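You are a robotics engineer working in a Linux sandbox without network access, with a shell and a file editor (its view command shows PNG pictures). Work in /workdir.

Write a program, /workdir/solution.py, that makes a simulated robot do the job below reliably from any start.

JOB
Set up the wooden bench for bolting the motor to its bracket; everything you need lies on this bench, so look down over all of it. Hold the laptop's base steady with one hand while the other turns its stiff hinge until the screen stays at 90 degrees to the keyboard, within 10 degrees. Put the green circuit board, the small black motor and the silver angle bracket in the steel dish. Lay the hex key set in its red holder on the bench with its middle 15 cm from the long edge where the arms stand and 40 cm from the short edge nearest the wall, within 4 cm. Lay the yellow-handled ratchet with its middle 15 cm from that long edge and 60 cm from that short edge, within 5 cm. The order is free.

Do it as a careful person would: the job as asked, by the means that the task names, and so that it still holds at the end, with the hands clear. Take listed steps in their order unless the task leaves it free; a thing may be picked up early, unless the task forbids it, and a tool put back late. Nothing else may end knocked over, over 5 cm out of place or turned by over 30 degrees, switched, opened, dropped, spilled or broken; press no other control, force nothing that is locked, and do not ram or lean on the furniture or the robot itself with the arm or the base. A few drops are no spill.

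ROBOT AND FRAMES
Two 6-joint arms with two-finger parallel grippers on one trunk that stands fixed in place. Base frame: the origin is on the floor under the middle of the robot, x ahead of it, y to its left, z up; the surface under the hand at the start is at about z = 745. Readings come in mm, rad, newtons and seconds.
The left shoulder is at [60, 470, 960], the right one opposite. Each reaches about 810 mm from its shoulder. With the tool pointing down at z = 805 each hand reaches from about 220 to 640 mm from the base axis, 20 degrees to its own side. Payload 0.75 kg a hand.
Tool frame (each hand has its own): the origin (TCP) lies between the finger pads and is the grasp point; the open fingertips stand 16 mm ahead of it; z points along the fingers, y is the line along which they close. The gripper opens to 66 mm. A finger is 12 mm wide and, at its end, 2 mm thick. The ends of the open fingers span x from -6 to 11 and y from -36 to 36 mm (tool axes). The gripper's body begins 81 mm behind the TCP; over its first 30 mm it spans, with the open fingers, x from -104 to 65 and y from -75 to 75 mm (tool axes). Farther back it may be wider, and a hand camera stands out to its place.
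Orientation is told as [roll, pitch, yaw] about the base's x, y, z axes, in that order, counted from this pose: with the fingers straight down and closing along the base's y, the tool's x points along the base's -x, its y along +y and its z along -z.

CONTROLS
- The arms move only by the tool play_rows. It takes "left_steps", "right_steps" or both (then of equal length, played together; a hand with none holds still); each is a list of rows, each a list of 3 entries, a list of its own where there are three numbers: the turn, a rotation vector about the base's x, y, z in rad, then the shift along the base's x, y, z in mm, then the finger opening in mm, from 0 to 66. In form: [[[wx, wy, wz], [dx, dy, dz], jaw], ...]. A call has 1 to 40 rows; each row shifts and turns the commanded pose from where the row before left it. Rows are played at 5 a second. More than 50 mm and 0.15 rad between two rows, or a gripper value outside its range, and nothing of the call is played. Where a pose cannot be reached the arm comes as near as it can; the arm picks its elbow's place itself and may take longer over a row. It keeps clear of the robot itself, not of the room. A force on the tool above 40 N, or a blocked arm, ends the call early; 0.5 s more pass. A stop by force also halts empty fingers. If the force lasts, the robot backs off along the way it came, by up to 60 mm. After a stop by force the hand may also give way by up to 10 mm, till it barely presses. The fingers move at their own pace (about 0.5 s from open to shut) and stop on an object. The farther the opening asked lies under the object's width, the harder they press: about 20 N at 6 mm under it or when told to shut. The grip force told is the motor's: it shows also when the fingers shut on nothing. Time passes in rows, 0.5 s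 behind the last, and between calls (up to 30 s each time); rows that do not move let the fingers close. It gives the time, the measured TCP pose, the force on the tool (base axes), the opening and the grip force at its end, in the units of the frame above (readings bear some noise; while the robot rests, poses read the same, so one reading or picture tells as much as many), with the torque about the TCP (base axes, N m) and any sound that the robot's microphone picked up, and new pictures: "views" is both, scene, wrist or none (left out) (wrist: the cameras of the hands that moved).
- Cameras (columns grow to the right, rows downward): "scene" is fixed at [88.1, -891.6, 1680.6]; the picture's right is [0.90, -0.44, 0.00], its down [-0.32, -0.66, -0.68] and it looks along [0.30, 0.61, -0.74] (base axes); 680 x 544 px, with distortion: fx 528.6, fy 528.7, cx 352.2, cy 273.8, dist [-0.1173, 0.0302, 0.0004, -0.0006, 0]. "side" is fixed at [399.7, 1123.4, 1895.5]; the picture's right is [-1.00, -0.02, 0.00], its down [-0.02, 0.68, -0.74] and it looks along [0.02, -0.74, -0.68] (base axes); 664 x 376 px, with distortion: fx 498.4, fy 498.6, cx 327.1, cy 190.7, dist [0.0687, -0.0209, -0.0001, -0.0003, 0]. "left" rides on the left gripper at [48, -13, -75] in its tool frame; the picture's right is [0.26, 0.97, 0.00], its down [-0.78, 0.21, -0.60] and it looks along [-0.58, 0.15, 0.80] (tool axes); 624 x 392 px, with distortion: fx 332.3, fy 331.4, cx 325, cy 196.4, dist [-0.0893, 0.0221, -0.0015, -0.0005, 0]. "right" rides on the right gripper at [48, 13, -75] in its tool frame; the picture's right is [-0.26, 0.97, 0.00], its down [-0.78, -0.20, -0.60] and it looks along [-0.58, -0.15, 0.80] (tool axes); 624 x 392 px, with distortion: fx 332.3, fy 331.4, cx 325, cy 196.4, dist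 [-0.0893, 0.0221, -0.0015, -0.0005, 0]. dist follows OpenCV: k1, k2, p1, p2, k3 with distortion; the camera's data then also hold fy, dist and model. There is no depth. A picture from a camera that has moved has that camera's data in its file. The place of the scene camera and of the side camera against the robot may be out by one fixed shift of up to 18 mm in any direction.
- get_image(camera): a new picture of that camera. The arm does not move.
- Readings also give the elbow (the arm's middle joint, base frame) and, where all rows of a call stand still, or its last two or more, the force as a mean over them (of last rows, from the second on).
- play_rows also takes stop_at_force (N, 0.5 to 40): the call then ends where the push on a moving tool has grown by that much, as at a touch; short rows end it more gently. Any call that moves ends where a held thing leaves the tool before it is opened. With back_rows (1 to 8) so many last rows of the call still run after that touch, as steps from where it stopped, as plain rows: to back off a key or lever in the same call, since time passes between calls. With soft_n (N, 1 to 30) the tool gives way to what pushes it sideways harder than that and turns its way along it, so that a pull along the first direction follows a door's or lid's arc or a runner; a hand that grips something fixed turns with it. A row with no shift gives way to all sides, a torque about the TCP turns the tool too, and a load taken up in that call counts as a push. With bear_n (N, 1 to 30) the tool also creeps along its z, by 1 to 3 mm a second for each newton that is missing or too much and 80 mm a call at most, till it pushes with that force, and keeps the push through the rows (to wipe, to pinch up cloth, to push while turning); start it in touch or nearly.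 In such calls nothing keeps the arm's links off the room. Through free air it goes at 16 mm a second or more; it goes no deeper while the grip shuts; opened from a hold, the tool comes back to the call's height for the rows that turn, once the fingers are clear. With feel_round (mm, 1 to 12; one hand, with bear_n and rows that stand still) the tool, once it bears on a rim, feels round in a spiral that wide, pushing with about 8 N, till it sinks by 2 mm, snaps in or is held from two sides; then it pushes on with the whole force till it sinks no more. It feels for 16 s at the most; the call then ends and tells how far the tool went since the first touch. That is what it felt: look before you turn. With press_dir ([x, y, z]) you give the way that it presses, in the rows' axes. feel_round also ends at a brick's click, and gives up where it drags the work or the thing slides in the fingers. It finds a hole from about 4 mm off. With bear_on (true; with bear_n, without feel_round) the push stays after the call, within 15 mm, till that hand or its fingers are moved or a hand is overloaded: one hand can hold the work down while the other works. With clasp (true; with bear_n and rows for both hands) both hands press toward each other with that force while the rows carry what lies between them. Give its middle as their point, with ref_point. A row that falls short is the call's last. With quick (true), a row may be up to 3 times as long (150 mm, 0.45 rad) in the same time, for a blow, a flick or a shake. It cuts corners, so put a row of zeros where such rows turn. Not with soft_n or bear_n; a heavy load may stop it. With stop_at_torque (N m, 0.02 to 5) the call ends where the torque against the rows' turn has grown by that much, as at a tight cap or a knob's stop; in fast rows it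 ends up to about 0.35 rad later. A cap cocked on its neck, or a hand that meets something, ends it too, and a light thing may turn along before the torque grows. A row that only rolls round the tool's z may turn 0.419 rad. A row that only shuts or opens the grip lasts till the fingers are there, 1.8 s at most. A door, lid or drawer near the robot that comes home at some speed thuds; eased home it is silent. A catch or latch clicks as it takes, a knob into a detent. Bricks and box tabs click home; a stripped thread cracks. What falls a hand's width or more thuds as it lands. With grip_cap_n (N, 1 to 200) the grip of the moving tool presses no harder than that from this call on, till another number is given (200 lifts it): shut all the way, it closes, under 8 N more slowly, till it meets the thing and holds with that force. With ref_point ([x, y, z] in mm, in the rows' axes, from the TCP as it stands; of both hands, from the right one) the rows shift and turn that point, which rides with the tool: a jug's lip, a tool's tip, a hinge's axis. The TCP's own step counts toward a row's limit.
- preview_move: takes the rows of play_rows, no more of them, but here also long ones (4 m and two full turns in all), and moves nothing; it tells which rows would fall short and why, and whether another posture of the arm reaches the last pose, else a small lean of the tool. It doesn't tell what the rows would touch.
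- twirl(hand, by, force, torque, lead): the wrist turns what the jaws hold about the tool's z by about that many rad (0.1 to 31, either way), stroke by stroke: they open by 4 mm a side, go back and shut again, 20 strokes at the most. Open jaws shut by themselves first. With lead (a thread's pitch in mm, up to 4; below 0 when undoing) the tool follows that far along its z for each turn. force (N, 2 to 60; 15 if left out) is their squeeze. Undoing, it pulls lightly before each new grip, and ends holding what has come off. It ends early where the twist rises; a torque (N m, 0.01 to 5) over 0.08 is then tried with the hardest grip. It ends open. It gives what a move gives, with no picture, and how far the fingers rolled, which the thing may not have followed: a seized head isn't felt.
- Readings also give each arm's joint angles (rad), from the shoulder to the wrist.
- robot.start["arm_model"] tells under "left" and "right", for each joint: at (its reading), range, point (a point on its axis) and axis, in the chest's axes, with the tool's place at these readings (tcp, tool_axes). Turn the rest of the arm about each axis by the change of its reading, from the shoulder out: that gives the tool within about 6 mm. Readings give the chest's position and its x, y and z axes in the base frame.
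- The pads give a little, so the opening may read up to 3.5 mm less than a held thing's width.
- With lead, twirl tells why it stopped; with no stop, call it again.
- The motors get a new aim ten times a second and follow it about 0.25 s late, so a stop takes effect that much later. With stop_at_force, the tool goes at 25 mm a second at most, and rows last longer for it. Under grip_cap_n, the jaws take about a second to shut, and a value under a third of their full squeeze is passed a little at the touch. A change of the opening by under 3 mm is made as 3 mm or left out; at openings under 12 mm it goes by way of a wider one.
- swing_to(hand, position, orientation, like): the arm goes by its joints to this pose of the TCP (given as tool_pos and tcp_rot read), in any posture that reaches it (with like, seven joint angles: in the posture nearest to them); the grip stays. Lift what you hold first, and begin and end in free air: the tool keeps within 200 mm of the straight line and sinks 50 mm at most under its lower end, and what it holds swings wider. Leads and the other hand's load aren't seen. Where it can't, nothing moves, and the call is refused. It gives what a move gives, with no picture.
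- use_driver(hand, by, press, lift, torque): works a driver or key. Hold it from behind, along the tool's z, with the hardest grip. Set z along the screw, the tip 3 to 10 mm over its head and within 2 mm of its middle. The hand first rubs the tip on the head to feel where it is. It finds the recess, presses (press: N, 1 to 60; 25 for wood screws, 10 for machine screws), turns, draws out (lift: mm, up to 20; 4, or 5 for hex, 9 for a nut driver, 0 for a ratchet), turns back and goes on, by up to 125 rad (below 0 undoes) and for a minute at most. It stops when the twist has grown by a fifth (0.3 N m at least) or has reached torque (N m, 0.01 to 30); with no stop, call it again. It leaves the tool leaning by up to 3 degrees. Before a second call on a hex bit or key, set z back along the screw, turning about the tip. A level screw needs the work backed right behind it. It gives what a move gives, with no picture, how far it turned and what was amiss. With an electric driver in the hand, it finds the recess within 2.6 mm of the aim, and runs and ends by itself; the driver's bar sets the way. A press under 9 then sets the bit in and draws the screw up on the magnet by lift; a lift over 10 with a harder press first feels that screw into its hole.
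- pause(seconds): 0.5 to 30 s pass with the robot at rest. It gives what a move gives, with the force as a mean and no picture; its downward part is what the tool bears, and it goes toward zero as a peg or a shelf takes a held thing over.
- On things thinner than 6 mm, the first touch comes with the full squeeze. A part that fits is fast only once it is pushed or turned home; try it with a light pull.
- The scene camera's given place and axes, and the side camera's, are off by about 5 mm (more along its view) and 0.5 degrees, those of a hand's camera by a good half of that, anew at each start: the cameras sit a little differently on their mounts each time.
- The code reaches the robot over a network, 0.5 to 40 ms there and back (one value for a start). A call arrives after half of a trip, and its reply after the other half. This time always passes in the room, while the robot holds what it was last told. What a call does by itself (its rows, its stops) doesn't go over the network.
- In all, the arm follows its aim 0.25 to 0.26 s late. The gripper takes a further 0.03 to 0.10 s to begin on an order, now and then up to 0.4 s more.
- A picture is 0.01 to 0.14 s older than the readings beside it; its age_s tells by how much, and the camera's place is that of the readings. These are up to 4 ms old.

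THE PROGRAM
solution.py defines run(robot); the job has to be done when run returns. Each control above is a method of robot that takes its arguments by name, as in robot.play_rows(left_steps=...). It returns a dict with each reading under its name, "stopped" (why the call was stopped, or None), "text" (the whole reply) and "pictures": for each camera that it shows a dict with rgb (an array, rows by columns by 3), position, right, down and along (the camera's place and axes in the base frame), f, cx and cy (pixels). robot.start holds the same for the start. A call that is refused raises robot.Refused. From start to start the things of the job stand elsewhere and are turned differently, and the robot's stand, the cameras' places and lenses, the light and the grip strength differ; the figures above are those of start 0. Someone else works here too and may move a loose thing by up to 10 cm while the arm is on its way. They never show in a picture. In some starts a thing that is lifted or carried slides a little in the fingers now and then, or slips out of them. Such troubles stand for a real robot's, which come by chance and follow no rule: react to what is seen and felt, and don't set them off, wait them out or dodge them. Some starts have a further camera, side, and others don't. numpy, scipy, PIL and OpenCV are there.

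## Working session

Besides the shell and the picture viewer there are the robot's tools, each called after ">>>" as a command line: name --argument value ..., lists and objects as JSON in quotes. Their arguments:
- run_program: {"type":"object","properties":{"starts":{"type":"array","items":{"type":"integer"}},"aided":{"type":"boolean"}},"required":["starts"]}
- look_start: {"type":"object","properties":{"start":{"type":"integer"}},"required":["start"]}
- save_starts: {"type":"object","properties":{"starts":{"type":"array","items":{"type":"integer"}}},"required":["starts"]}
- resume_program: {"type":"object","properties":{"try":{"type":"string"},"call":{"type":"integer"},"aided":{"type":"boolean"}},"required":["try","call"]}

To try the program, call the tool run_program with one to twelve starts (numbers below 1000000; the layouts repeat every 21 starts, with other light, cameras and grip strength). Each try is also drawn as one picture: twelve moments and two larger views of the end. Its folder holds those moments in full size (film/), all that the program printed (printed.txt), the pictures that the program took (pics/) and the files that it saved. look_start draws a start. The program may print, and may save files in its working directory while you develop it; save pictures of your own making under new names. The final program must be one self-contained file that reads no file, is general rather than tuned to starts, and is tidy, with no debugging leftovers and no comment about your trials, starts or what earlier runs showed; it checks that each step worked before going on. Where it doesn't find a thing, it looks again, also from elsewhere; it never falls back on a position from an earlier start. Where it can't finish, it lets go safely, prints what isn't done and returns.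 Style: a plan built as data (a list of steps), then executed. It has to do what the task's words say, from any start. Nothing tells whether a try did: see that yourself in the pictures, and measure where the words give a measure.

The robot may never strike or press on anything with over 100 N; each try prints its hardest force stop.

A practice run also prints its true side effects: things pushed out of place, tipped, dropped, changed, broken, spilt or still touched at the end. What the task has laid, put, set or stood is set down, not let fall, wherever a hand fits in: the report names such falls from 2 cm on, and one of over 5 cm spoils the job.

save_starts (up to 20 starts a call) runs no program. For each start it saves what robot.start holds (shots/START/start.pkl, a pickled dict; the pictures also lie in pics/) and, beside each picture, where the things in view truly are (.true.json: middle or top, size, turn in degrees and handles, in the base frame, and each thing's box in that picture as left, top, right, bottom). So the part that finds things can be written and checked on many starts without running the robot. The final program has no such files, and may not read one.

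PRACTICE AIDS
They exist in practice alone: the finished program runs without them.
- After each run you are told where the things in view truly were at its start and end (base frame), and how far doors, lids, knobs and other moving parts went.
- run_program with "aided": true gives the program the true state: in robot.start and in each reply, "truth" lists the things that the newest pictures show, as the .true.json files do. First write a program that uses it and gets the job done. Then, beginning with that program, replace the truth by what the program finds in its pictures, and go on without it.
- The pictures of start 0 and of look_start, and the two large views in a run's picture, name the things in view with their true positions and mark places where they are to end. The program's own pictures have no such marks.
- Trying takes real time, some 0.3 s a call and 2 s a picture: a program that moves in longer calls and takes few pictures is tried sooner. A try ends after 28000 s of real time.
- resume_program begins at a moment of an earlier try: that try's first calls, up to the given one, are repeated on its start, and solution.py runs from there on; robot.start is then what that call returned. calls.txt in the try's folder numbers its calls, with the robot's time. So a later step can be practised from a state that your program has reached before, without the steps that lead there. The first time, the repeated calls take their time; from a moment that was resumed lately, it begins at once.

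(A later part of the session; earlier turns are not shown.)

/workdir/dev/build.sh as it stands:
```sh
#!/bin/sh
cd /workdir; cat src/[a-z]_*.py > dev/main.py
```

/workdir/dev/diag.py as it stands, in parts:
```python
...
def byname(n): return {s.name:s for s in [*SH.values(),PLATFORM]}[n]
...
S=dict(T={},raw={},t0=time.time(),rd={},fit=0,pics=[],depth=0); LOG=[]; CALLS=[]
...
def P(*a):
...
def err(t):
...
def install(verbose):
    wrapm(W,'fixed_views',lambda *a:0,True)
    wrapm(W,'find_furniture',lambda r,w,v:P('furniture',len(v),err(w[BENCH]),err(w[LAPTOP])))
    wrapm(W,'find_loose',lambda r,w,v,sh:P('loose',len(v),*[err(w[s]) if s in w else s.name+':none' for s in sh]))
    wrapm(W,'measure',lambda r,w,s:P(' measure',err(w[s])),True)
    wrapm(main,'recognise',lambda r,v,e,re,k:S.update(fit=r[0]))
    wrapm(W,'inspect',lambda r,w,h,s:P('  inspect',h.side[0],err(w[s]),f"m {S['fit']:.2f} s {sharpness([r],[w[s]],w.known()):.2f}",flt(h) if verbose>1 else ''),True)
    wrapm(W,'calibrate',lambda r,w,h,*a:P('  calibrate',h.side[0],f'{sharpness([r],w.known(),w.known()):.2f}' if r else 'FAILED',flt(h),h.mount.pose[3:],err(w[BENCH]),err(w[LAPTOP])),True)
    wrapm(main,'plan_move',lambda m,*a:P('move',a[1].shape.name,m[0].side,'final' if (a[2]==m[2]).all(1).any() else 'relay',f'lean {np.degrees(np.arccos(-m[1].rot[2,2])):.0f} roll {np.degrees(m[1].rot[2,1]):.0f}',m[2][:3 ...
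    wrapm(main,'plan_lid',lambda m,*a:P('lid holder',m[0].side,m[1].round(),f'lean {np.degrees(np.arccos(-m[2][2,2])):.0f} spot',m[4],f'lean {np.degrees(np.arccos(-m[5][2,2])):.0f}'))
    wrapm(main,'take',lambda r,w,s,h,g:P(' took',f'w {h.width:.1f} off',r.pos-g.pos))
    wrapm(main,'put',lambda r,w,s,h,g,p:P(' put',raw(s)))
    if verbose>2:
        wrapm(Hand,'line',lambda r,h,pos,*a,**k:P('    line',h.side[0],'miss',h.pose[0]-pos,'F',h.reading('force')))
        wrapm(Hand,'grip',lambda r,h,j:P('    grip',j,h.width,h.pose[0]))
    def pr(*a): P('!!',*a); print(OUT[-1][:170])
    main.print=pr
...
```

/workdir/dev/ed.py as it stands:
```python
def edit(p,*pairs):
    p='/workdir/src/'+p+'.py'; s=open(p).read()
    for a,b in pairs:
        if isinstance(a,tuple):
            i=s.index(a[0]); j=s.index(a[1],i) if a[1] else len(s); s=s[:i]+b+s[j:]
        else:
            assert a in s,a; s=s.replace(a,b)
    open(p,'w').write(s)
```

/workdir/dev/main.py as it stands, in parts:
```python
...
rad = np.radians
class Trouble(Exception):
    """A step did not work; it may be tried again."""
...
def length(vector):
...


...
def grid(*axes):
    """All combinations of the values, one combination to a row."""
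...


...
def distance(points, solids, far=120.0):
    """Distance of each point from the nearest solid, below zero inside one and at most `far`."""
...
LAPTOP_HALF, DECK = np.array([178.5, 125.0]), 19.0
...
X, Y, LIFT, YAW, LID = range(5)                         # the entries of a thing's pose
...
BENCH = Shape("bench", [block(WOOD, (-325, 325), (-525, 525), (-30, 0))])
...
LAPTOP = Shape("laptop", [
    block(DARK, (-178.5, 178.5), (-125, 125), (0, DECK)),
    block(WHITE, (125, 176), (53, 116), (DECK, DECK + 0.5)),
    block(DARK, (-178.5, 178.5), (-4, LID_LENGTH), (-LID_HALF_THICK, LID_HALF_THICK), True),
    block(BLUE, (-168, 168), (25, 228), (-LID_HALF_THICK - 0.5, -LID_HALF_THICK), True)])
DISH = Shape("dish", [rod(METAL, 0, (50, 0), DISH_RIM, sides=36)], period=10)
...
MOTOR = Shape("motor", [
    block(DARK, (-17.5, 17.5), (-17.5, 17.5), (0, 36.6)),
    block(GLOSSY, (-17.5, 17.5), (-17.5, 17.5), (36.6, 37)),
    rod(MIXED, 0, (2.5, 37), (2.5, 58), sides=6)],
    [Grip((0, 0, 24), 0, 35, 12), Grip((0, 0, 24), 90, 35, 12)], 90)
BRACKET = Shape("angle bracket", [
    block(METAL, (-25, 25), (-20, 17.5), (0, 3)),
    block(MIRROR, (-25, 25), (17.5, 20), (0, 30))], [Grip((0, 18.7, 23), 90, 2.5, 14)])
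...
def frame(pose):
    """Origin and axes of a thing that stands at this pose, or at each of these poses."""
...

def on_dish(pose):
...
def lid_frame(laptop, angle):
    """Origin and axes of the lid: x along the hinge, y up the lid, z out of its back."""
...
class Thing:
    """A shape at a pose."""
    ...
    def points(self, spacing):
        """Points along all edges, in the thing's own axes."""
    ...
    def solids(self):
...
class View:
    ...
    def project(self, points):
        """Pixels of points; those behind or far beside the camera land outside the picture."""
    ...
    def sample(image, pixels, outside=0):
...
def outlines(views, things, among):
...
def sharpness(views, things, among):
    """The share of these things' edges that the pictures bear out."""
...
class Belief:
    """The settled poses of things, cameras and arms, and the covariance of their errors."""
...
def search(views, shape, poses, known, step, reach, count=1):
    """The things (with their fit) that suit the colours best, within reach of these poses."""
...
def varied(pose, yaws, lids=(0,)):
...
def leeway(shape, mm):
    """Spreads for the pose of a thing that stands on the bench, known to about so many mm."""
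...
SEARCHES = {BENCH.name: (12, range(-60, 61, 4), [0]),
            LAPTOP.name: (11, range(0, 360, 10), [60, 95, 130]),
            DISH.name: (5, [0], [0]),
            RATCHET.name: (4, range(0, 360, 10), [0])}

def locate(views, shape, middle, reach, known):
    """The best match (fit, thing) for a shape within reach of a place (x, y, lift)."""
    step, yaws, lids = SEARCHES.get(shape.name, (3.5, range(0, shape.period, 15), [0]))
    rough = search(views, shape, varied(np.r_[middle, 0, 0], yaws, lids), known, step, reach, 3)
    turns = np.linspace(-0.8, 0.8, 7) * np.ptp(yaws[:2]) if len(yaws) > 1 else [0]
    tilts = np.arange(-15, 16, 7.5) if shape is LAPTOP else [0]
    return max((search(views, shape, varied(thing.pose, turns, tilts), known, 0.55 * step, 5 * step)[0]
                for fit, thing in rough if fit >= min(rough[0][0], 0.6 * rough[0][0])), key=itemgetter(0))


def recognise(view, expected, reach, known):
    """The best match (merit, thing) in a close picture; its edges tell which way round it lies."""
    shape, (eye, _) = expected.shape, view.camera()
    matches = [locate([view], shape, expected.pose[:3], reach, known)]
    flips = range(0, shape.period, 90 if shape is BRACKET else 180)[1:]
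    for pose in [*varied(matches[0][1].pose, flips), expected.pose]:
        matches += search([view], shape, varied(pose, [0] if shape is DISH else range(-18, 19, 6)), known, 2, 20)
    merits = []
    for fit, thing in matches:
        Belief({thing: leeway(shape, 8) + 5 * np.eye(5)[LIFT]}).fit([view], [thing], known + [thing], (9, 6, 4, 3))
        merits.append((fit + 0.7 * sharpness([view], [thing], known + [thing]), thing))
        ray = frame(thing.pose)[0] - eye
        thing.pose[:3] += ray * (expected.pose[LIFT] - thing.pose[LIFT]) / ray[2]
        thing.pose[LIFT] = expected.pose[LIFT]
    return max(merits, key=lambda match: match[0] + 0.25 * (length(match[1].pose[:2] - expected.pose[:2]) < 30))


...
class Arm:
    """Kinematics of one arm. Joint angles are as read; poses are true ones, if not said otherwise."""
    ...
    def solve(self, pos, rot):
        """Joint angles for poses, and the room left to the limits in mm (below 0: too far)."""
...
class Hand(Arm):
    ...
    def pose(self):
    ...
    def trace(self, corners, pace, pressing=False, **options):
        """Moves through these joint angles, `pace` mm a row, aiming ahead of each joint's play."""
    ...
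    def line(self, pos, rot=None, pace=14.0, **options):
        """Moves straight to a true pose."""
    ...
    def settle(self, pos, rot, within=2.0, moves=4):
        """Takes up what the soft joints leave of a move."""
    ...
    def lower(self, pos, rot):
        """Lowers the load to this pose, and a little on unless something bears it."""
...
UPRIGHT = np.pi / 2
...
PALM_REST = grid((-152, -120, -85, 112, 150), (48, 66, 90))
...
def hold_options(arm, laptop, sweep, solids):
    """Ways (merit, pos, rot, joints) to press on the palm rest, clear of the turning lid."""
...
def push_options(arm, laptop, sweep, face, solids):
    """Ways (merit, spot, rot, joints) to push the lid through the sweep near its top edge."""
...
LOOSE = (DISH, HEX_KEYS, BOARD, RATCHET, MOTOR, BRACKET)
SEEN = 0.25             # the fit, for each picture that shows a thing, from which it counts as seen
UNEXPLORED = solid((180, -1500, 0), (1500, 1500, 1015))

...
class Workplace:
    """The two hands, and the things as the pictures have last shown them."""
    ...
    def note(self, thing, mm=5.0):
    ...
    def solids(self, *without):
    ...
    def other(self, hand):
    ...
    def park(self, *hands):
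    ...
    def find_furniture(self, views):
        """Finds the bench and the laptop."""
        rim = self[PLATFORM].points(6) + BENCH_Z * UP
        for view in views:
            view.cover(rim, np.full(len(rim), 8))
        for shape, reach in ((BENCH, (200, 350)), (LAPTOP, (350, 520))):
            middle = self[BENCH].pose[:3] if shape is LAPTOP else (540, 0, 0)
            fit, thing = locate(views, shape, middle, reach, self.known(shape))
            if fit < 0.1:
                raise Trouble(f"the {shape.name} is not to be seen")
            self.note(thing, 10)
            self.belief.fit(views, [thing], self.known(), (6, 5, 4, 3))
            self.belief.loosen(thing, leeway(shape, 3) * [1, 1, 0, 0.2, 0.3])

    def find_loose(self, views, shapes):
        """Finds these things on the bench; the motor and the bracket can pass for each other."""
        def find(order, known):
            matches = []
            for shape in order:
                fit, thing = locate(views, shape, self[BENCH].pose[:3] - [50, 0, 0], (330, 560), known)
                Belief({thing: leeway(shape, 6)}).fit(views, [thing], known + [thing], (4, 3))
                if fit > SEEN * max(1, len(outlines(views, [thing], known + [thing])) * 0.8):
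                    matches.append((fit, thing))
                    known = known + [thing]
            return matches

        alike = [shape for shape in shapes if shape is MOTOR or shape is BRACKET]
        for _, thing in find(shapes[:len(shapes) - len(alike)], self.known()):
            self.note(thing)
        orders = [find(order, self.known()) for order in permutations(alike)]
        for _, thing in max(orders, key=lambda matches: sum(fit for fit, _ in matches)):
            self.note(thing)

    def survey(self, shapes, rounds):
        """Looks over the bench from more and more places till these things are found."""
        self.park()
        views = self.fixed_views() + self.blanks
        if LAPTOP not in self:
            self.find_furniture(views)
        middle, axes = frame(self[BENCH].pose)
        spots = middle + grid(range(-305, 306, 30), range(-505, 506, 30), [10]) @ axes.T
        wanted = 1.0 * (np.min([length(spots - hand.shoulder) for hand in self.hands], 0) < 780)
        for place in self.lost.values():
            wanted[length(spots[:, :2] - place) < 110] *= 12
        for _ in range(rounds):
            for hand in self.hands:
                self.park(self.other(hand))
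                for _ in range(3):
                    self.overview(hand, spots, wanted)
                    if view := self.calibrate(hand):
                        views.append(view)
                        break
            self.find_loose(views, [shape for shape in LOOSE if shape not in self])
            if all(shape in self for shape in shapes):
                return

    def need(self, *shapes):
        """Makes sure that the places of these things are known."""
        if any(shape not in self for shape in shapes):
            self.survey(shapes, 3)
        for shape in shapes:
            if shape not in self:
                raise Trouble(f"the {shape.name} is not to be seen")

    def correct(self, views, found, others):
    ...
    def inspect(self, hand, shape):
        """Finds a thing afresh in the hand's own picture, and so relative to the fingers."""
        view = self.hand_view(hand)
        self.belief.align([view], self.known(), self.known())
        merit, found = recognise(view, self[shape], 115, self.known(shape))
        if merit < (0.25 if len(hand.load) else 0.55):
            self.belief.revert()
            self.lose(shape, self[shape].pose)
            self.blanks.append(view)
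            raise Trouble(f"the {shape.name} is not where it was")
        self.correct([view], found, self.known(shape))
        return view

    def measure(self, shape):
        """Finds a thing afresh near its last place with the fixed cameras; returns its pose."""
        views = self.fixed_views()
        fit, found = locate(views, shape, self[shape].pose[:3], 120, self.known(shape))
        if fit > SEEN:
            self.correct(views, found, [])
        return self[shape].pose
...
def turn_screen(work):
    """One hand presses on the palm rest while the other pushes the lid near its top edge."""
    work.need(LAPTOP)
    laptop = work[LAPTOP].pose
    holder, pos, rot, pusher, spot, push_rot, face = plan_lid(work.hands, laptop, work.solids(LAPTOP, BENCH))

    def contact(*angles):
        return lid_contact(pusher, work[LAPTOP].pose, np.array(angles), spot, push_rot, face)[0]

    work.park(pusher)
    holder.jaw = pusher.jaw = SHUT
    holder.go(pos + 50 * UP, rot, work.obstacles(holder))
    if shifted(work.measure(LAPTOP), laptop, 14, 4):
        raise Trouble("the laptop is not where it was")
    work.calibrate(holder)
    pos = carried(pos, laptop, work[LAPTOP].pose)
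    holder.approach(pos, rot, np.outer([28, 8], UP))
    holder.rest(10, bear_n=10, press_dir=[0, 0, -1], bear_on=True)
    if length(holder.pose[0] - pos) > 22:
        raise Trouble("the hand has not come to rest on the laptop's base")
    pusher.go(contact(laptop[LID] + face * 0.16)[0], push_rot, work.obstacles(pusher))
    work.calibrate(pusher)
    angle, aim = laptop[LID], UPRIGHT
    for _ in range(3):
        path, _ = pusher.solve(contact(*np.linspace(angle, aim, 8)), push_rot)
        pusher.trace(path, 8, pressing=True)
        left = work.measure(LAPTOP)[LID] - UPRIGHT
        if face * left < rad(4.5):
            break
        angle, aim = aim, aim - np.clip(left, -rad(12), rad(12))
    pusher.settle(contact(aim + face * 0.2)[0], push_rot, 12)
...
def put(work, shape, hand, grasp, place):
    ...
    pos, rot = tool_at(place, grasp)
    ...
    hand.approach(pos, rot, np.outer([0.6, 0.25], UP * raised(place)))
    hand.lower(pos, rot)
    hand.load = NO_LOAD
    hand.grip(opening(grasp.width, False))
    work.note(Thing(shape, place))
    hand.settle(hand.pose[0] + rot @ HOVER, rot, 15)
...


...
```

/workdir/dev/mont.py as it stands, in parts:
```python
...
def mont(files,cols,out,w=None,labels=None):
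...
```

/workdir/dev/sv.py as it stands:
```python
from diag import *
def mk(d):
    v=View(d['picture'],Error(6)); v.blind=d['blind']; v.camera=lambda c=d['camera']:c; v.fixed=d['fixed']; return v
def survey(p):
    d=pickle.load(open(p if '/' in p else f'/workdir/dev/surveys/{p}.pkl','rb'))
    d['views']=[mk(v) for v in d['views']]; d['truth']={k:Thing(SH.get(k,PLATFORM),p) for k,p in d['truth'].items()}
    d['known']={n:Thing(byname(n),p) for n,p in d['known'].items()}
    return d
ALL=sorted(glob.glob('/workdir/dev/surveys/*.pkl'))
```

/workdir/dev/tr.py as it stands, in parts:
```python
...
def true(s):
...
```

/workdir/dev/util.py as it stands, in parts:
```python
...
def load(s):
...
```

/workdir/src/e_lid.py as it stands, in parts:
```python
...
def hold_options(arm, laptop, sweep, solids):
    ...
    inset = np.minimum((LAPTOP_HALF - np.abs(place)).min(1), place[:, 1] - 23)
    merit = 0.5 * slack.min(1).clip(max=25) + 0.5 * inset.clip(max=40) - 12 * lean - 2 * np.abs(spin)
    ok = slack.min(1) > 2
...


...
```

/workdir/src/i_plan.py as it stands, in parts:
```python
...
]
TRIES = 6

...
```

View /workdir/dev/m.png

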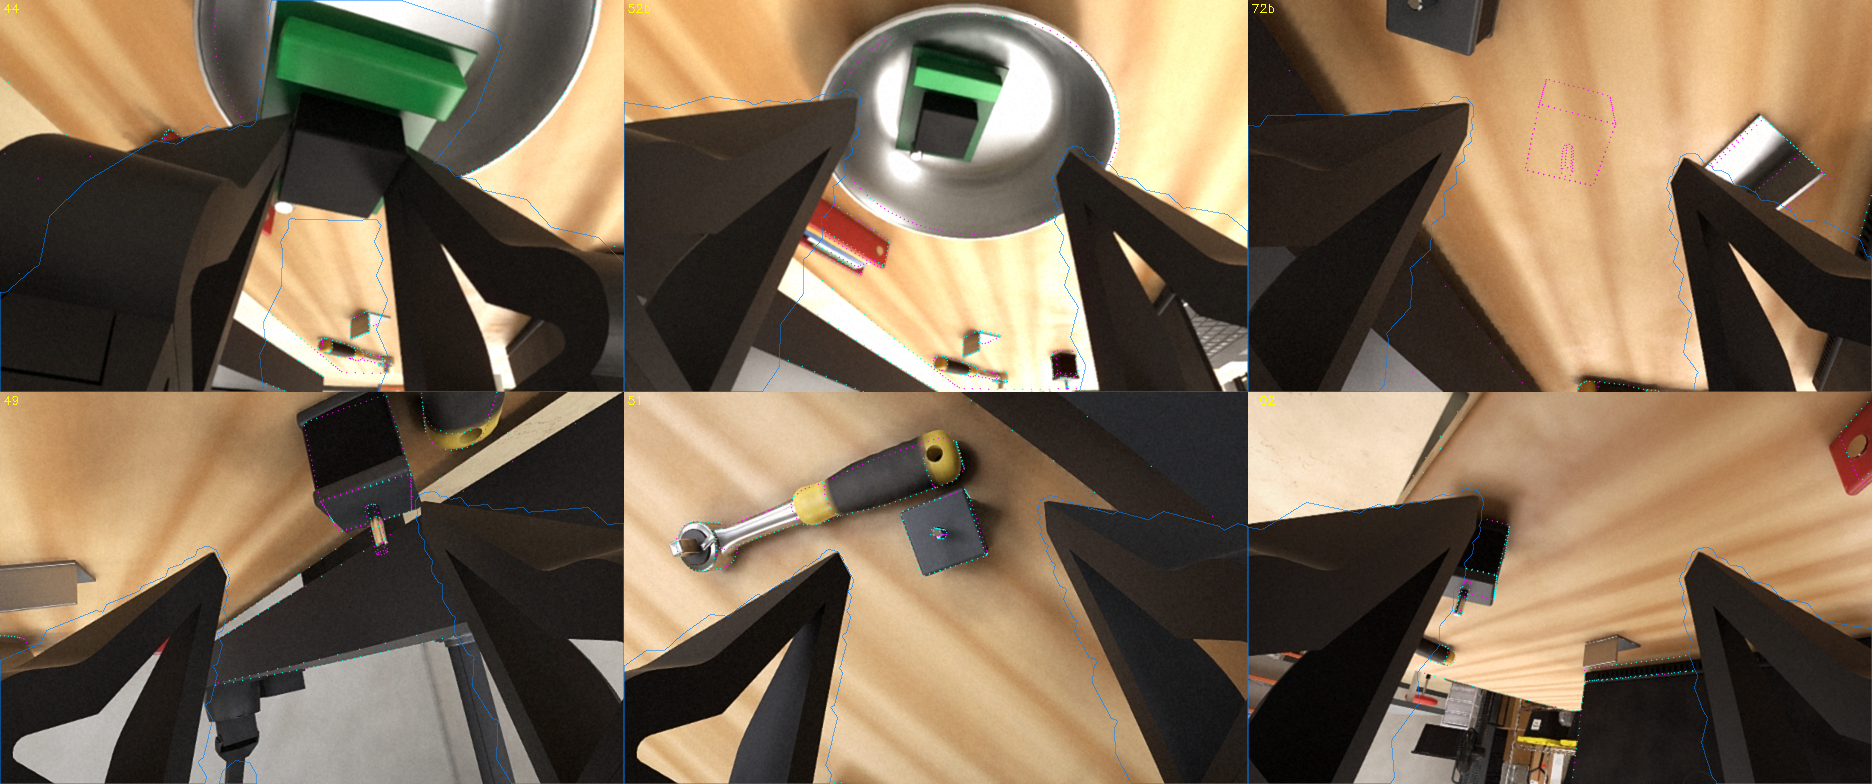

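```bash
cd /workdir; export OMP_NUM_THREADS=1 OPENBLAS_NUM_THREADS=1; cat > /tmp/e.py <<'E'
import sys; sys.path.insert(0,'/workdir/dev')
from ed import edit
edit('c_view',(('def locate(','def recognise'),'''def locate(views, shape, middle, reach, known):
    """The best matches (fit, thing), in their order, for a shape within reach of (x, y, lift)."""
    step, yaws, lids = SEARCHES.get(shape.name, (3.5, range(0, shape.period, 15), [0]))
    rough = search(views, shape, varied(np.r_[middle, 0, 0], yaws, lids), known, step, reach, 4)
    turns = np.linspace(-0.8, 0.8, 7) * np.ptp(yaws[:2]) if len(yaws) > 1 else [0]
    tilts = np.arange(-15, 16, 7.5) if shape is LAPTOP else [0]
    return sorted((search(views, shape, varied(thing.pose, turns, tilts), known, 0.55 * step, 5 * step)[0]
                   for fit, thing in rough if fit >= min(rough[0][0], 0.5 * rough[0][0])),
                  key=itemgetter(0), reverse=True)


def credit(views, fit, thing, known):
    """A match's merit by colours and edges together; it cannot lie where something else does."""
    origin, axes = frame(thing.pose)
    others = [one for other in known if other.shape is not BENCH for one in other.solids()]
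    clash = distance(origin + thing.points(15) @ axes.T, others).min() < 1
    return fit + 0.7 * sum(sharpness([view], [thing], known + [thing]) for view in views) - 0.3 * clash * len(views)


'''),
('matches = [locate([view], shape, expected.pose[:3], reach, known)]','matches = locate([view], shape, expected.pose[:3], reach, known)[:1]'))
edit('g_world',
('fit, thing = locate(views, shape, middle, reach, self.known(shape))','fit, thing = locate(views, shape, middle, reach, self.known(shape))[0]'),
('fit, found = locate(views, shape, self[shape].pose[:3], 120, self.known(shape))','fit, found = locate(views, shape, self[shape].pose[:3], 120, self.known(shape))[0]'),
('if fit > SEEN:','if fit > 0.25:'),
('SEEN = 0.25             # the fit, for each picture that shows a thing, from which it counts as seen\n',
 'CONVINCING = (0.42, 0.32, 0.2)      # the merit a picture must give a find, in each round of looking\n'),
(('    def find_loose','    def survey'),'''    def find_loose(self, views, shapes, least):
        """Finds these things on the bench; the motor and the bracket can pass for each other."""
        def rated(fit, thing, known):
            Belief({thing: leeway(thing.shape, 6)}).fit(views, [thing], known + [thing], (4, 3))
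            return credit(views, fit, thing, known), thing

        def find(order, known):
            finds = []
            for shape in order:
                matches = locate(views, shape, self[BENCH].pose[:3] - [50, 0, 0], (330, 560), known)
                merit, thing = max((rated(*match, known) for match in matches), key=itemgetter(0))
                if merit > least * max(2, len(outlines(views, [thing], known + [thing]))):
                    finds.append((merit, thing))
                    known = known + [thing]
            return finds

        alike = [shape for shape in shapes if shape is MOTOR or shape is BRACKET]
        for _, thing in find(shapes[:len(shapes) - len(alike)], self.known()):
            self.note(thing)
        orders = [find(order, self.known()) for order in permutations(alike)]
        for _, thing in max(orders, key=lambda finds: sum(merit for merit, _ in finds)):
            self.note(thing)

    def missing(self, shapes):
        return [shape for shape in shapes if shape not in self]

'''),
('''    def survey(self, shapes, rounds):
        """Looks over the bench from more and more places till these things are found."""''','''    def survey(self):
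        """Looks over the bench from more and more places till everything is found."""'''),
('        for _ in range(rounds):\n','        for least in CONVINCING:\n'),
('''            self.find_loose(views, [shape for shape in LOOSE if shape not in self])
            if all(shape in self for shape in shapes):''','''            self.find_loose(views, self.missing(LOOSE), least)
            if not self.missing(LOOSE):'''),
('''        if any(shape not in self for shape in shapes):
            self.survey(shapes, 3)
        for shape in shapes:
            if shape not in self:
                raise Trouble(f"the {shape.name} is not to be seen")
''','''        if self.missing(shapes + LOOSE):
            self.survey()
        for shape in self.missing(shapes):
            raise Trouble(f"the {shape.name} is not to be seen")
'''),
('0.25 if len(hand.load) else 0.55','0.2 if shape is DISH else 0.5'))
edit('h_skills',(('    angle, aim = laptop[LID], UPRIGHT','    work.park(pusher)\n    holder.settle'),'''    angle, miss = laptop[LID], np.zeros(3)
    for _ in range(3):
        path, _ = pusher.solve(contact(*np.linspace(angle, UPRIGHT, 8)) + miss, push_rot)
        pusher.trace(path, 8, pressing=True)
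        angle = work.measure(LAPTOP)[LID]
        miss = pusher.pose[0] - contact(angle)[0]
        if face * (angle - UPRIGHT) < rad(4.5) or length(miss) > 45:
            break
    pusher.settle(contact(UPRIGHT + face * 0.25)[0], push_rot, 12)
'''),
('''    hand.lower(pos, rot)
''','''    hand.lower(pos, rot)
    if not on_dish(place) and hand.pose[0][2] > pos[2] + 13:
        raise Trouble(f"something lies where the {shape.name} is to go")
'''))
s=open('/workdir/dev/diag.py').read()
s=s.replace("lambda r,w,v,sh:P('loose'","lambda r,w,v,sh,l:P('loose'")
open('/workdir/dev/diag.py','w').write(s)
E
python /tmp/e.py; sh dev/build.sh
cat > dev/b7.py <<'E'
"""find_loose on the surveys"""
from sv import *
for p in ALL[int(sys.argv[1])::int(sys.argv[2])]:
    d=survey(p); T=d['truth']; off=(d['known']['laptop'].pose-T['laptop'].pose)*[1,1,0,0,0]
    S['T']={k:Thing(t.shape,t.pose+off) for k,t in T.items()}
    w=Workplace.__new__(Workplace); w.things={n:d['known'][n] for n in('platform','bench','laptop')}; w.contents={n:Thing(byname(n)) for n in d['contents']}; w.lost={}; w.belief=Belief({})
    sh=w.missing(LOOSE); w.find_loose(d['views'],sh,CONVINCING[0])
    print(p.split('start')[1][:-4],*[x for x in [err(w[s]) if s in w else s.name+':none' for s in sh] if '!!' in x or 'none' in x],flush=True)
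E
(python dev/b7.py 0 4 > dev/o1.txt 2>&1 &) ; time python dev/b7.py 1 4 > dev/o2.txt 2>&1; sleep 15; cat dev/o1.txt dev/o2.txt | wc -l; cat dev/o1.txt dev/o2.txt | awk 'NF>1' | sort
```

```text
70
021 angle bracket:none
022 mot:-4,-3,29°!!
025 mot:1,1,20°!!
042 mot:6,-2,20°!! angle bracket:none
049 key:-3,-46,8°!! boa:-0,-1,178°!! motor:none angle bracket:none
057 angle bracket:none
062 hex key set:none
074 motor:none bra:4,-1,-177°!!
077 mot:-3,-1,25°!!
078 boa:5,-75,-2°!! ratchet:none
082 angle bracket:none
086 mot:3,1,21°!!
098 mot:-4,-2,25°!!
109 mot:1,2,20°!!
real	5m15.896s
user	5m7.036s
sys	0m2.299s
```

```bash
cd /workdir; export OMP_NUM_THREADS=1 OPENBLAS_NUM_THREADS=1; sed -i 's/^TRIES = 6/TRIES = 8/' src/i_plan.py; sh dev/build.sh; cat > dev/l1.py <<'E'
from tr import *
for s in range(21):
    T=true(s); L=T['laptop'].pose; o,ax=frame(L); h,la=lid_frame(L,L[LID]); 
    d=lambda p:[round(length((p-Arm(a).shoulder)[:2])) for a in('left','right')]
    print(s,'bench',T['bench'].pose[:2],round(np.degrees(T['bench'].pose[3])),'lap',L[:2],round(np.degrees(L[3])),'lid',round(np.degrees(L[4])),'rest corners',d(o+ax@[-152,48,0]),d(o+ax@[150,48,0]),'top corners at 90',d(h+ax@[-155,0,210]),d(h+ax@[155,0,210]))
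E
python dev/l1.py; python - <<'E'
import sys; sys.path.insert(0,'/workdir/dev')
from tr import *
ims=[cv2.imread(p) for s in (17,20) for c in('scene','side') for p in glob.glob(f'/workdir/shots/{s}/pics/*{c}.png')]
mont(ims,2,'/workdir/dev/m.png',680)
E
```

```text
0 bench [525. -75.] 0 lap [ 671. -146.] -78 lid 130 rest corners [776, 791] [1021, 714] top corners at 90 [673, 646] [952, 547]
1 bench [ 525. -125.] 0 lap [ 671. -120.] -124 lid 130 rest corners [884, 862] [933, 601] top corners at 90 [718, 810] [779, 514]
2 bench [ 575. -225.] 0 lap [ 715. -204.] -94 lid 130 rest corners [886, 825] [1079, 702] top corners at 90 [749, 695] [974, 539]
3 bench [ 525. -125.] 0 lap [ 695. -172.] -8 lid 130 rest corners [755, 613] [1002, 854] top corners at 90 [872, 507] [1098, 788]
4 bench [525. -75.] 0 lap [ 669. -113.] -8 lid 130 rest corners [693, 631] [945, 855] top corners at 90 [809, 511] [1038, 777]
5 bench [525.  25.] 0 lap [665. 128.] -10 lid 130 rest corners [536, 816] [826, 981] top corners at 90 [611, 666] [883, 866]
6 bench [525. -75.] 0 lap [ 606. -140.] -90 lid 130 rest corners [750, 765] [965, 621] top corners at 90 [624, 646] [876, 461]
7 bench [ 525. -125.] 0 lap [ 630. -130.] -90 lid 130 rest corners [763, 790] [972, 647] top corners at 90 [634, 670] [879, 487]
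8 bench [ 525. -175.] 0 lap [ 702. -234.] -93 lid 130 rest corners [891, 797] [1095, 687] top corners at 90 [760, 663] [996, 522]
9 bench [475.  75.] 0 lap [647. 103.] -8 lid 130 rest corners [534, 780] [817, 954] top corners at 90 [623, 633] [883, 844]
10 bench [ 475. -125.] 0 lap [606. -92.] -174 lid 130 rest corners [920, 783] [743, 510] top corners at 90 [810, 858] [596, 612]
11 bench [ 475. -125.] 0 lap [ 612. -245.] -87 lid 130 rest corners [815, 703] [1055, 613] top corners at 90 [708, 566] [981, 446]
12 bench [475. -25.] 0 lap [ 668. -111.] -4 lid 130 rest corners [696, 621] [935, 858] top corners at 90 [820, 511] [1036, 788]
13 bench [525. -75.] 0 lap [ 670. -123.] -180 lid 130 rest corners [996, 819] [789, 549] top corners at 90 [900, 896] [657, 651]
14 bench [475. -75.] 0 lap [ 647. -150.] 164 lid 130 rest corners [1010, 756] [758, 533] top corners at 90 [944, 863] [660, 670]
15 bench [ 525. -175.] 0 lap [ 687. -221.] -91 lid 130 rest corners [866, 787] [1077, 680] top corners at 90 [739, 652] [984, 514]
16 bench [475. -25.] 0 lap [634. -66.] -8 lid 130 rest corners [635, 639] [889, 847] top corners at 90 [750, 508] [981, 759]
17 bench [566. 177.] 45 lap [641. 296.] -130 lid 130 rest corners [721, 1112] [612, 810] top corners at 90 [590, 1128] [446, 822]
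18 bench [ 475. -125.] 0 lap [ 646. -160.] -82 lid 130 rest corners [774, 770] [1012, 676] top corners at 90 [665, 632] [938, 509]
19 bench [ 525. -125.] 0 lap [ 630. -130.] -90 lid 130 rest corners [763, 790] [972, 647] top corners at 90 [634, 670] [879, 487]
20 bench [ 475. -125.] 0 lap [ 668. -114.] -72 lid 130 rest corners [741, 796] [998, 736] top corners at 90 [651, 646] [941, 569]
```

View /workdir/dev/m.png

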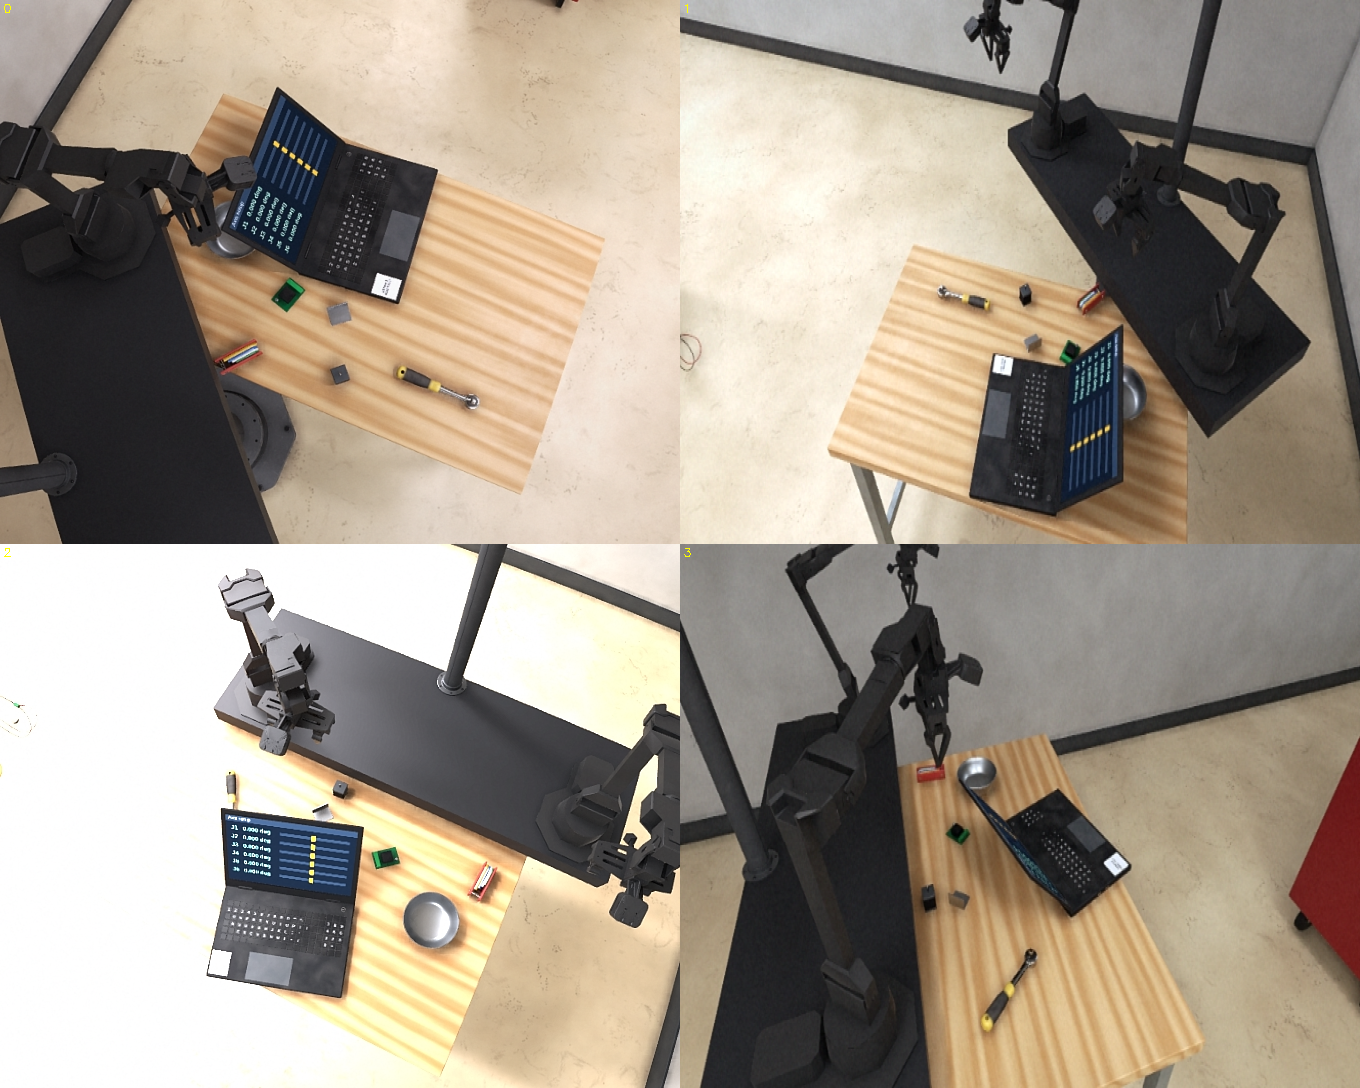

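```bash
cd /workdir; export OMP_NUM_THREADS=1 OPENBLAS_NUM_THREADS=1; cat > dev/l2.py <<'E'
from tr import *
import main
for s in map(int,sys.argv[1:]):
    T=true(s); L=T['laptop'].pose; so=[x for k,t in T.items() if k not in('laptop','bench') for x in t.solids()]; sweep=np.linspace(L[LID],UPRIGHT-rad(3),5); o,ax=frame(L)
    for a in (Arm('left'),Arm('right')):
        H=hold_options(a,L,sweep,so); Pp=push_options(a,L,sweep,1,so)
        print(s,a.side,'holds',len(H),[(round(m),((p+16*r[:,2]-o)@ax)[:2].round().tolist(),round(np.degrees(np.arccos(-r[2,2])))) for m,p,r,j in H[:3]],'pushes',len(Pp),[(round(m),round(sp[0])) for m,sp,r,j in Pp[:3]])
E
python dev/l2.py 17 20 0 2 8 15 18; python - <<'E'
import sys; sys.path.insert(0,'/workdir/dev')
from sv import *
d=survey('017_start12_1'); L=d['known']['laptop'].pose; o,ax=frame(L); ims=[]
for d in map(survey,('017_start12_1','017_start9_1','017_start10_1')):
  o,ax=frame(d['known']['laptop'].pose)
  for v in d['views'][2:]:
    u,w=np.meshgrid(np.arange(-200,200,.5),np.arange(-140,140,.5)); P=o+np.dstack([u,w,0*u+19])@ax.T
    im=np.uint8(255*(v.sample(v.picture['rgb'],v.project(P))[:,:,::-1]/255.)**.5).copy()
    for p in PALM_REST: cv2.circle(im,(int(2*(p[0]+200)),int(2*(p[1]+140))),4,(0,0,255),-1)
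    for x in range(-200,200,50): cv2.line(im,(2*x+400,0),(2*x+400,12),(0,255,0)); 
    for x in range(-100,140,50): cv2.line(im,(0,2*x+280),(12,2*x+280),(0,255,0))
    ims.append(im)
mont(ims,3,'/workdir/dev/m.png',640)
E
```

```text
17 left holds 60 [(40, [150.0, 66.0], 38), (38, [150.0, 66.0], 28), (38, [112.0, 66.0], 46)] pushes 120 [(44, -103), (44, -52), (44, 0)]
17 right holds 0 [] pushes 0 []
20 left holds 0 [] pushes 38 [(40, -103), (38, -103), (34, -103)]
20 right holds 0 [] pushes 120 [(44, -103), (44, -103), (43, -52)]
0 left holds 0 [] pushes 36 [(41, -103), (39, -103), (37, -103)]
0 right holds 4 [(11, [150.0, 48.0], 53), (9, [150.0, 48.0], 53), (9, [150.0, 48.0], 53)] pushes 120 [(44, -103), (44, -103), (44, -52)]
2 left holds 0 [] pushes 17 [(33, -103), (32, -155), (29, -103)]
2 right holds 21 [(38, [150.0, 48.0], 46), (37, [150.0, 48.0], 46), (35, [150.0, 48.0], 46)] pushes 120 [(44, -103), (44, -52), (44, 0)]
8 left holds 0 [] pushes 10 [(32, -155), (27, -155), (24, -155)]
8 right holds 26 [(34, [150.0, 48.0], 53), (34, [150.0, 48.0], 46), (32, [150.0, 48.0], 46)] pushes 120 [(44, -103), (44, -52), (44, -52)]
15 left holds 0 [] pushes 17 [(32, -155), (30, -103), (29, -155)]
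15 right holds 27 [(35, [150.0, 48.0], 53), (34, [150.0, 48.0], 46), (32, [150.0, 48.0], 46)] pushes 120 [(44, -103), (44, -52), (44, 0)]
18 left holds 0 [] pushes 38 [(44, -103), (40, -103), (39, -103)]
18 right holds 21 [(30, [150.0, 48.0], 53), (29, [150.0, 66.0], 53), (28, [150.0, 48.0], 53)] pushes 120 [(44, -103), (44, -52), (44, -103)]
```

View /workdir/dev/m.png

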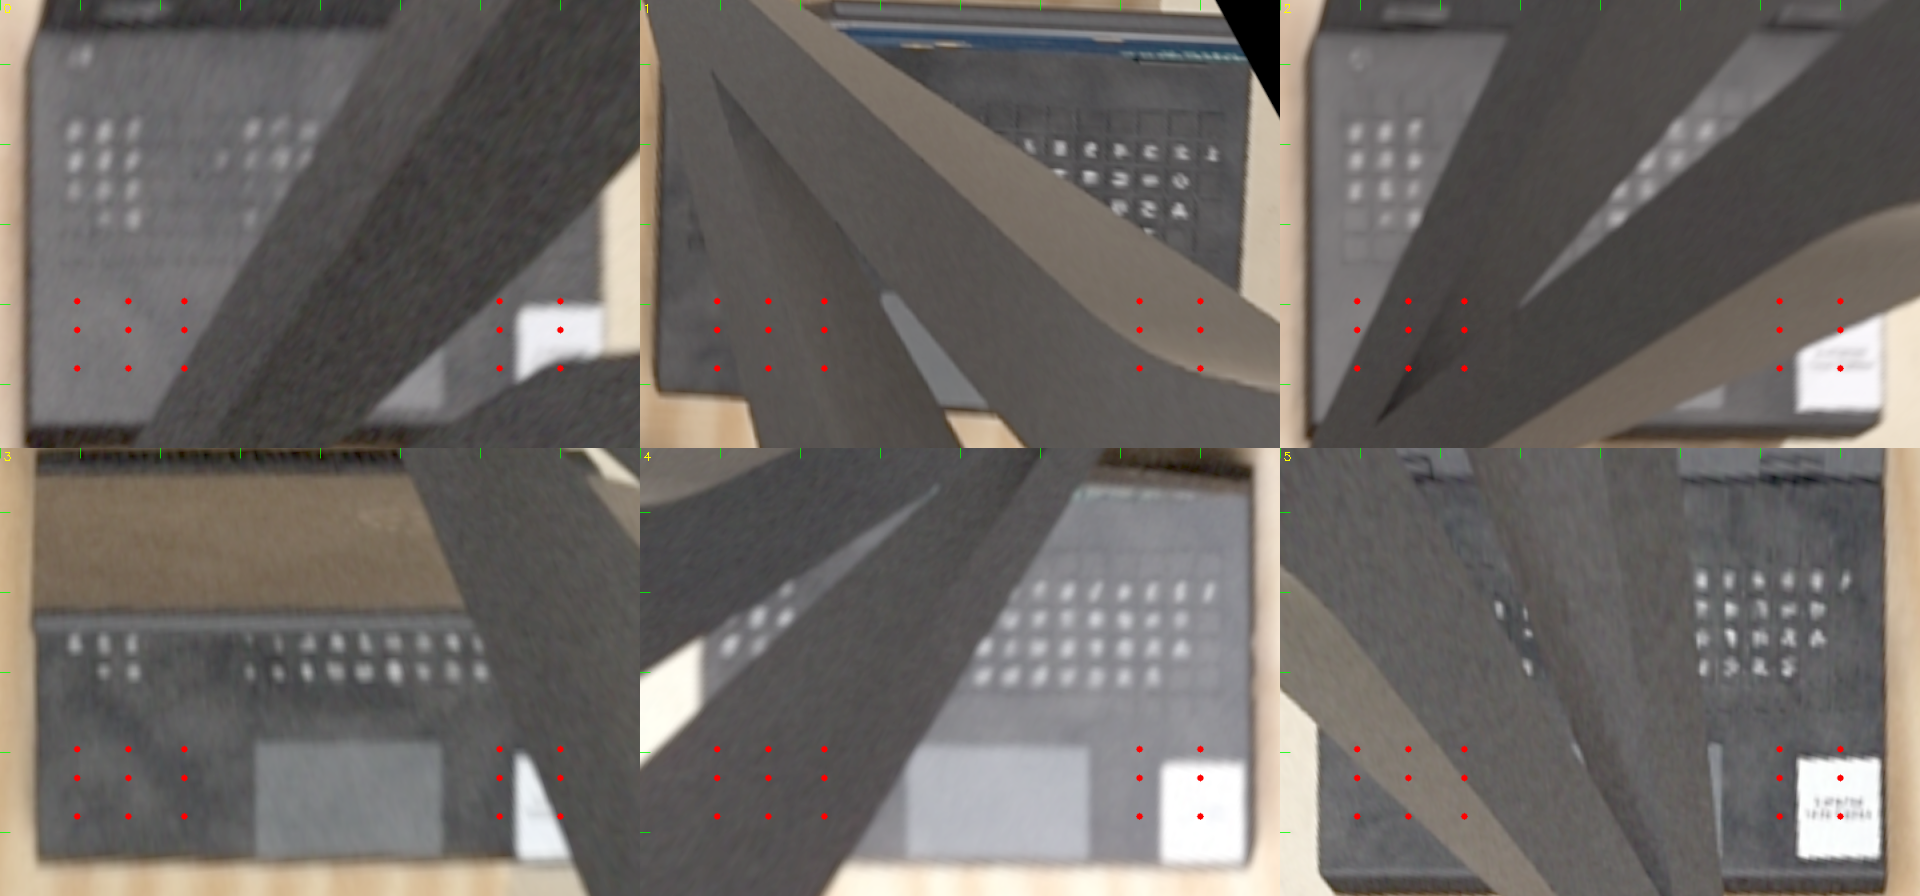

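```bash
cd /workdir; export OMP_NUM_THREADS=1 OPENBLAS_NUM_THREADS=1; cat > /tmp/e.py <<'E'
import sys; sys.path.insert(0,'/workdir/dev')
from ed import edit
edit('e_lid',
('''# Bare places on the palm rest, clear of the keys, the touchpad and the power button.
PALM_REST = grid((-152, -120, -85, 112, 150), (48, 66, 90))''','''# Bare places on the base, clear of the keys, the touchpad and the power button, and how clear.
BARE_DECK = np.array([(u, v, min(178 - abs(u), v - 23, 125 - v)) for u, v in grid((-164, -145, -105, 112, 145, 164), (36, 55, 85, 110))]
                     + [(164, -95, 5), (150, -95, 5)])'''),
('''grid(range(len(PALM_REST)), rad([0, 15, 28, 38, 46, 53]),
                                    rad(np.arange(-75, 76, 25)), rad([0, 45, -45, 90, -90])).T''','''grid(range(len(BARE_DECK)), rad([0, 20, 35, 44, 50, 55, 59, 62]),
                                    rad([0, 12, -12, 25, -25, 40, -40, 60, -60]), rad([0, 40, -40, 90, -90])).T'''),
('    place = PALM_REST[spot.astype(int)]\n','    place, inset = BARE_DECK[spot.astype(int), :2], BARE_DECK[spot.astype(int), 2]\n'),
('    inset = np.minimum((LAPTOP_HALF - np.abs(place)).min(1), place[:, 1] - 23)\n',''))
E
python /tmp/e.py; sh dev/build.sh; time python dev/l2.py 17 20 0 2 8 15 18 9
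```

```text
17 left holds 60 [(45, [145.0, 55.0], 35), (41, [145.0, 85.0], 44), (41, [164.0, 85.0], 35)] pushes 120 [(44, -103), (44, -52), (44, 0)]
17 right holds 0 [] pushes 0 []
20 left holds 60 [(35, [-164.0, 36.0], 44), (34, [-164.0, 36.0], 50), (34, [-164.0, 36.0], 44)] pushes 38 [(40, -103), (38, -103), (34, -103)]
20 right holds 0 [] pushes 120 [(44, -103), (44, -103), (43, -52)]
0 left holds 0 [] pushes 36 [(41, -103), (39, -103), (37, -103)]
0 right holds 47 [(17, [164.0, 36.0], 55), (16, [164.0, 36.0], 59), (16, [164.0, 36.0], 50)] pushes 120 [(44, -103), (44, -103), (44, -52)]
2 left holds 0 [] pushes 17 [(33, -103), (32, -155), (29, -103)]
2 right holds 60 [(37, [164.0, 55.0], 44), (36, [164.0, 36.0], 44), (36, [164.0, 55.0], 50)] pushes 120 [(44, -103), (44, -52), (44, 0)]
8 left holds 0 [] pushes 10 [(32, -155), (27, -155), (24, -155)]
8 right holds 60 [(39, [164.0, 55.0], 50), (37, [164.0, 36.0], 44), (37, [164.0, 36.0], 44)] pushes 120 [(44, -103), (44, -52), (44, -52)]
15 left holds 0 [] pushes 17 [(32, -155), (30, -103), (29, -155)]
15 right holds 60 [(41, [164.0, 55.0], 50), (41, [145.0, 55.0], 50), (40, [164.0, 36.0], 35)] pushes 120 [(44, -103), (44, -52), (44, 0)]
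18 left holds 0 [] pushes 38 [(44, -103), (40, -103), (39, -103)]
18 right holds 60 [(42, [145.0, 55.0], 50), (40, [145.0, 55.0], 44), (38, [145.0, 55.0], 44)] pushes 120 [(44, -103), (44, -52), (44, -103)]
9 left holds 60 [(68, [-105.0, 85.0], 0), (68, [-105.0, 85.0], 0), (68, [-105.0, 85.0], 0)] pushes 0 []
9 right holds 0 [] pushes 97 [(44, -52), (44, -103), (44, -103)]
real	0m4.309s
user	0m3.693s
sys	0m0.608s
```

```bash
cd /workdir; export OMP_NUM_THREADS=1 OPENBLAS_NUM_THREADS=1; cat > dev/l3.py <<'E'
from tr import *
import main
T=true(17); L0=T['laptop'].pose; o,ax=frame(L0)
for k,t in T.items(): print(k,t.pose[:2],((frame(t.pose)[0]-o)@ax)[:2].round(),round(np.degrees(t.pose[3])))
print('shoulders',[((Arm(a).shoulder-o)@ax).round() for a in('left','right')])
for names in (T,['platform','dish']):
  so=[x for k,t in T.items() if k not in('laptop','bench') and k in names for x in t.solids()]
  for th in (0,-10,-20,10,20):
    r=[]
    for d in (0,10,20,30,40,50):
        L=L0.copy(); L[:3]+=d*ax[:,0]; L[3]+=rad(th); sweep=np.linspace(L[LID],UPRIGHT-rad(3),5); oo,aa=frame(L)
        H=hold_options(Arm('right'),L,sweep,so); r.append([(round(m),((p+16*r[:,2]-oo)@aa)[:2].round().tolist(),round(np.degrees(np.arccos(-r[2,2])))) for m,p,r,j in H[:1]])
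    print(th,*r)
E
python dev/l3.py; grep -n "range" -A1 start0/*.json 2>/dev/null | head; python - <<'E'
import pickle
st=pickle.load(open('/workdir/shots/17/start.pkl','rb'))
for j in st['arm_model']['right']['joints'] if 'joints' in st['arm_model']['right'] else [st['arm_model']['right']]: print(j)
import json,glob
for t in json.load(open(glob.glob('/workdir/shots/17/pics/*scene.true.json')[0])): print(t)
E
```

```text
board [392. 201.] [ 233. -130.] 29
motor [435. -22.] [376.  47.] -93
bracket [486. 110.] [242.   1.] -6
keys [234. 104.] [ 409. -188.] -174
ratchet [ 629. -133.] [336. 267.] -45
dish [329. 390.] [ 129. -299.] -120
laptop [641. 296.] [0. 0.] -130
bench [566. 177.] [139.  19.] 45
platform [0. 0.] [ 639. -301.] 0
shoulders [array([ 240., -557.,  215.]), array([960.,  47., 215.])]
0 [] [] [] [] [] []
-10 [] [] [] [] [] [(14, [164.0, 110.0], 50)]
-20 [] [] [] [(11, [164.0, 110.0], 50)] [(12, [164.0, 110.0], 44)] [(12, [145.0, 110.0], 50)]
10 [] [] [] [] [] []
20 [] [] [] [] [] []
0 [] [] [] [] [] []
-10 [] [] [] [] [] [(33, [164.0, 110.0], 50)]
-20 [] [] [] [(31, [164.0, 110.0], 50)] [(35, [164.0, 110.0], 44)] [(38, [164.0, 110.0], 44)]
10 [] [] [] [] [] []
20 [] [] [] [] [(-4, [164.0, -95.0], 59)] [(-3, [164.0, -95.0], 50)]
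{'at': [0.00157, -0.3372, 0.0, 1.58511, -0.00122, 1.89979, 0.00175], 'range': [[-3.05433, 3.05433], [-1.81514, 1.22173], [0.0, 0.0], [0.03491, 3.10669], [-3.05433, 3.05433], [-1.8326, 2.19911], [-3.05433, 3.05433]], 'point': [[60.0, -470.0, -48.1], [60.0, -470.0, 0.0], [60.0, -470.0, 0.0], [16.9, -470.1, 302.8], [206.6, -469.8, 366.3], [301.4, -469.6, 398.0], [300.8, -469.7, 293.3]], 'axis': [[0.0, 0.0, 1.0], [-0.0016, 1.0, 0.0], [0.0, 0.0, 0.0], [-0.0016, 1.0, 0.0], [0.9483, 0.0015, 0.3173], [-0.0012, 1.0, -0.0012], [-0.0061, -0.0012, -1.0]], 'slides': [False, False, False, False, False, False, False], 'tcp': [300.3, -469.9, 198.3], 'tool_axes': [[-1.0, 0.0014, 0.0053], [0.0014, 1.0, -0.0012], [-0.0053, -0.0012, -1.0]]}
time_s
things
```

```bash
cd /workdir; sed -i 's/0.5 \* inset.clip(max=40)/0.8 * inset.clip(max=30)/' src/e_lid.py; sh dev/build.sh; rm -rf runs/013_* runs/014_* runs/015_*
```

```text
(no output)
```

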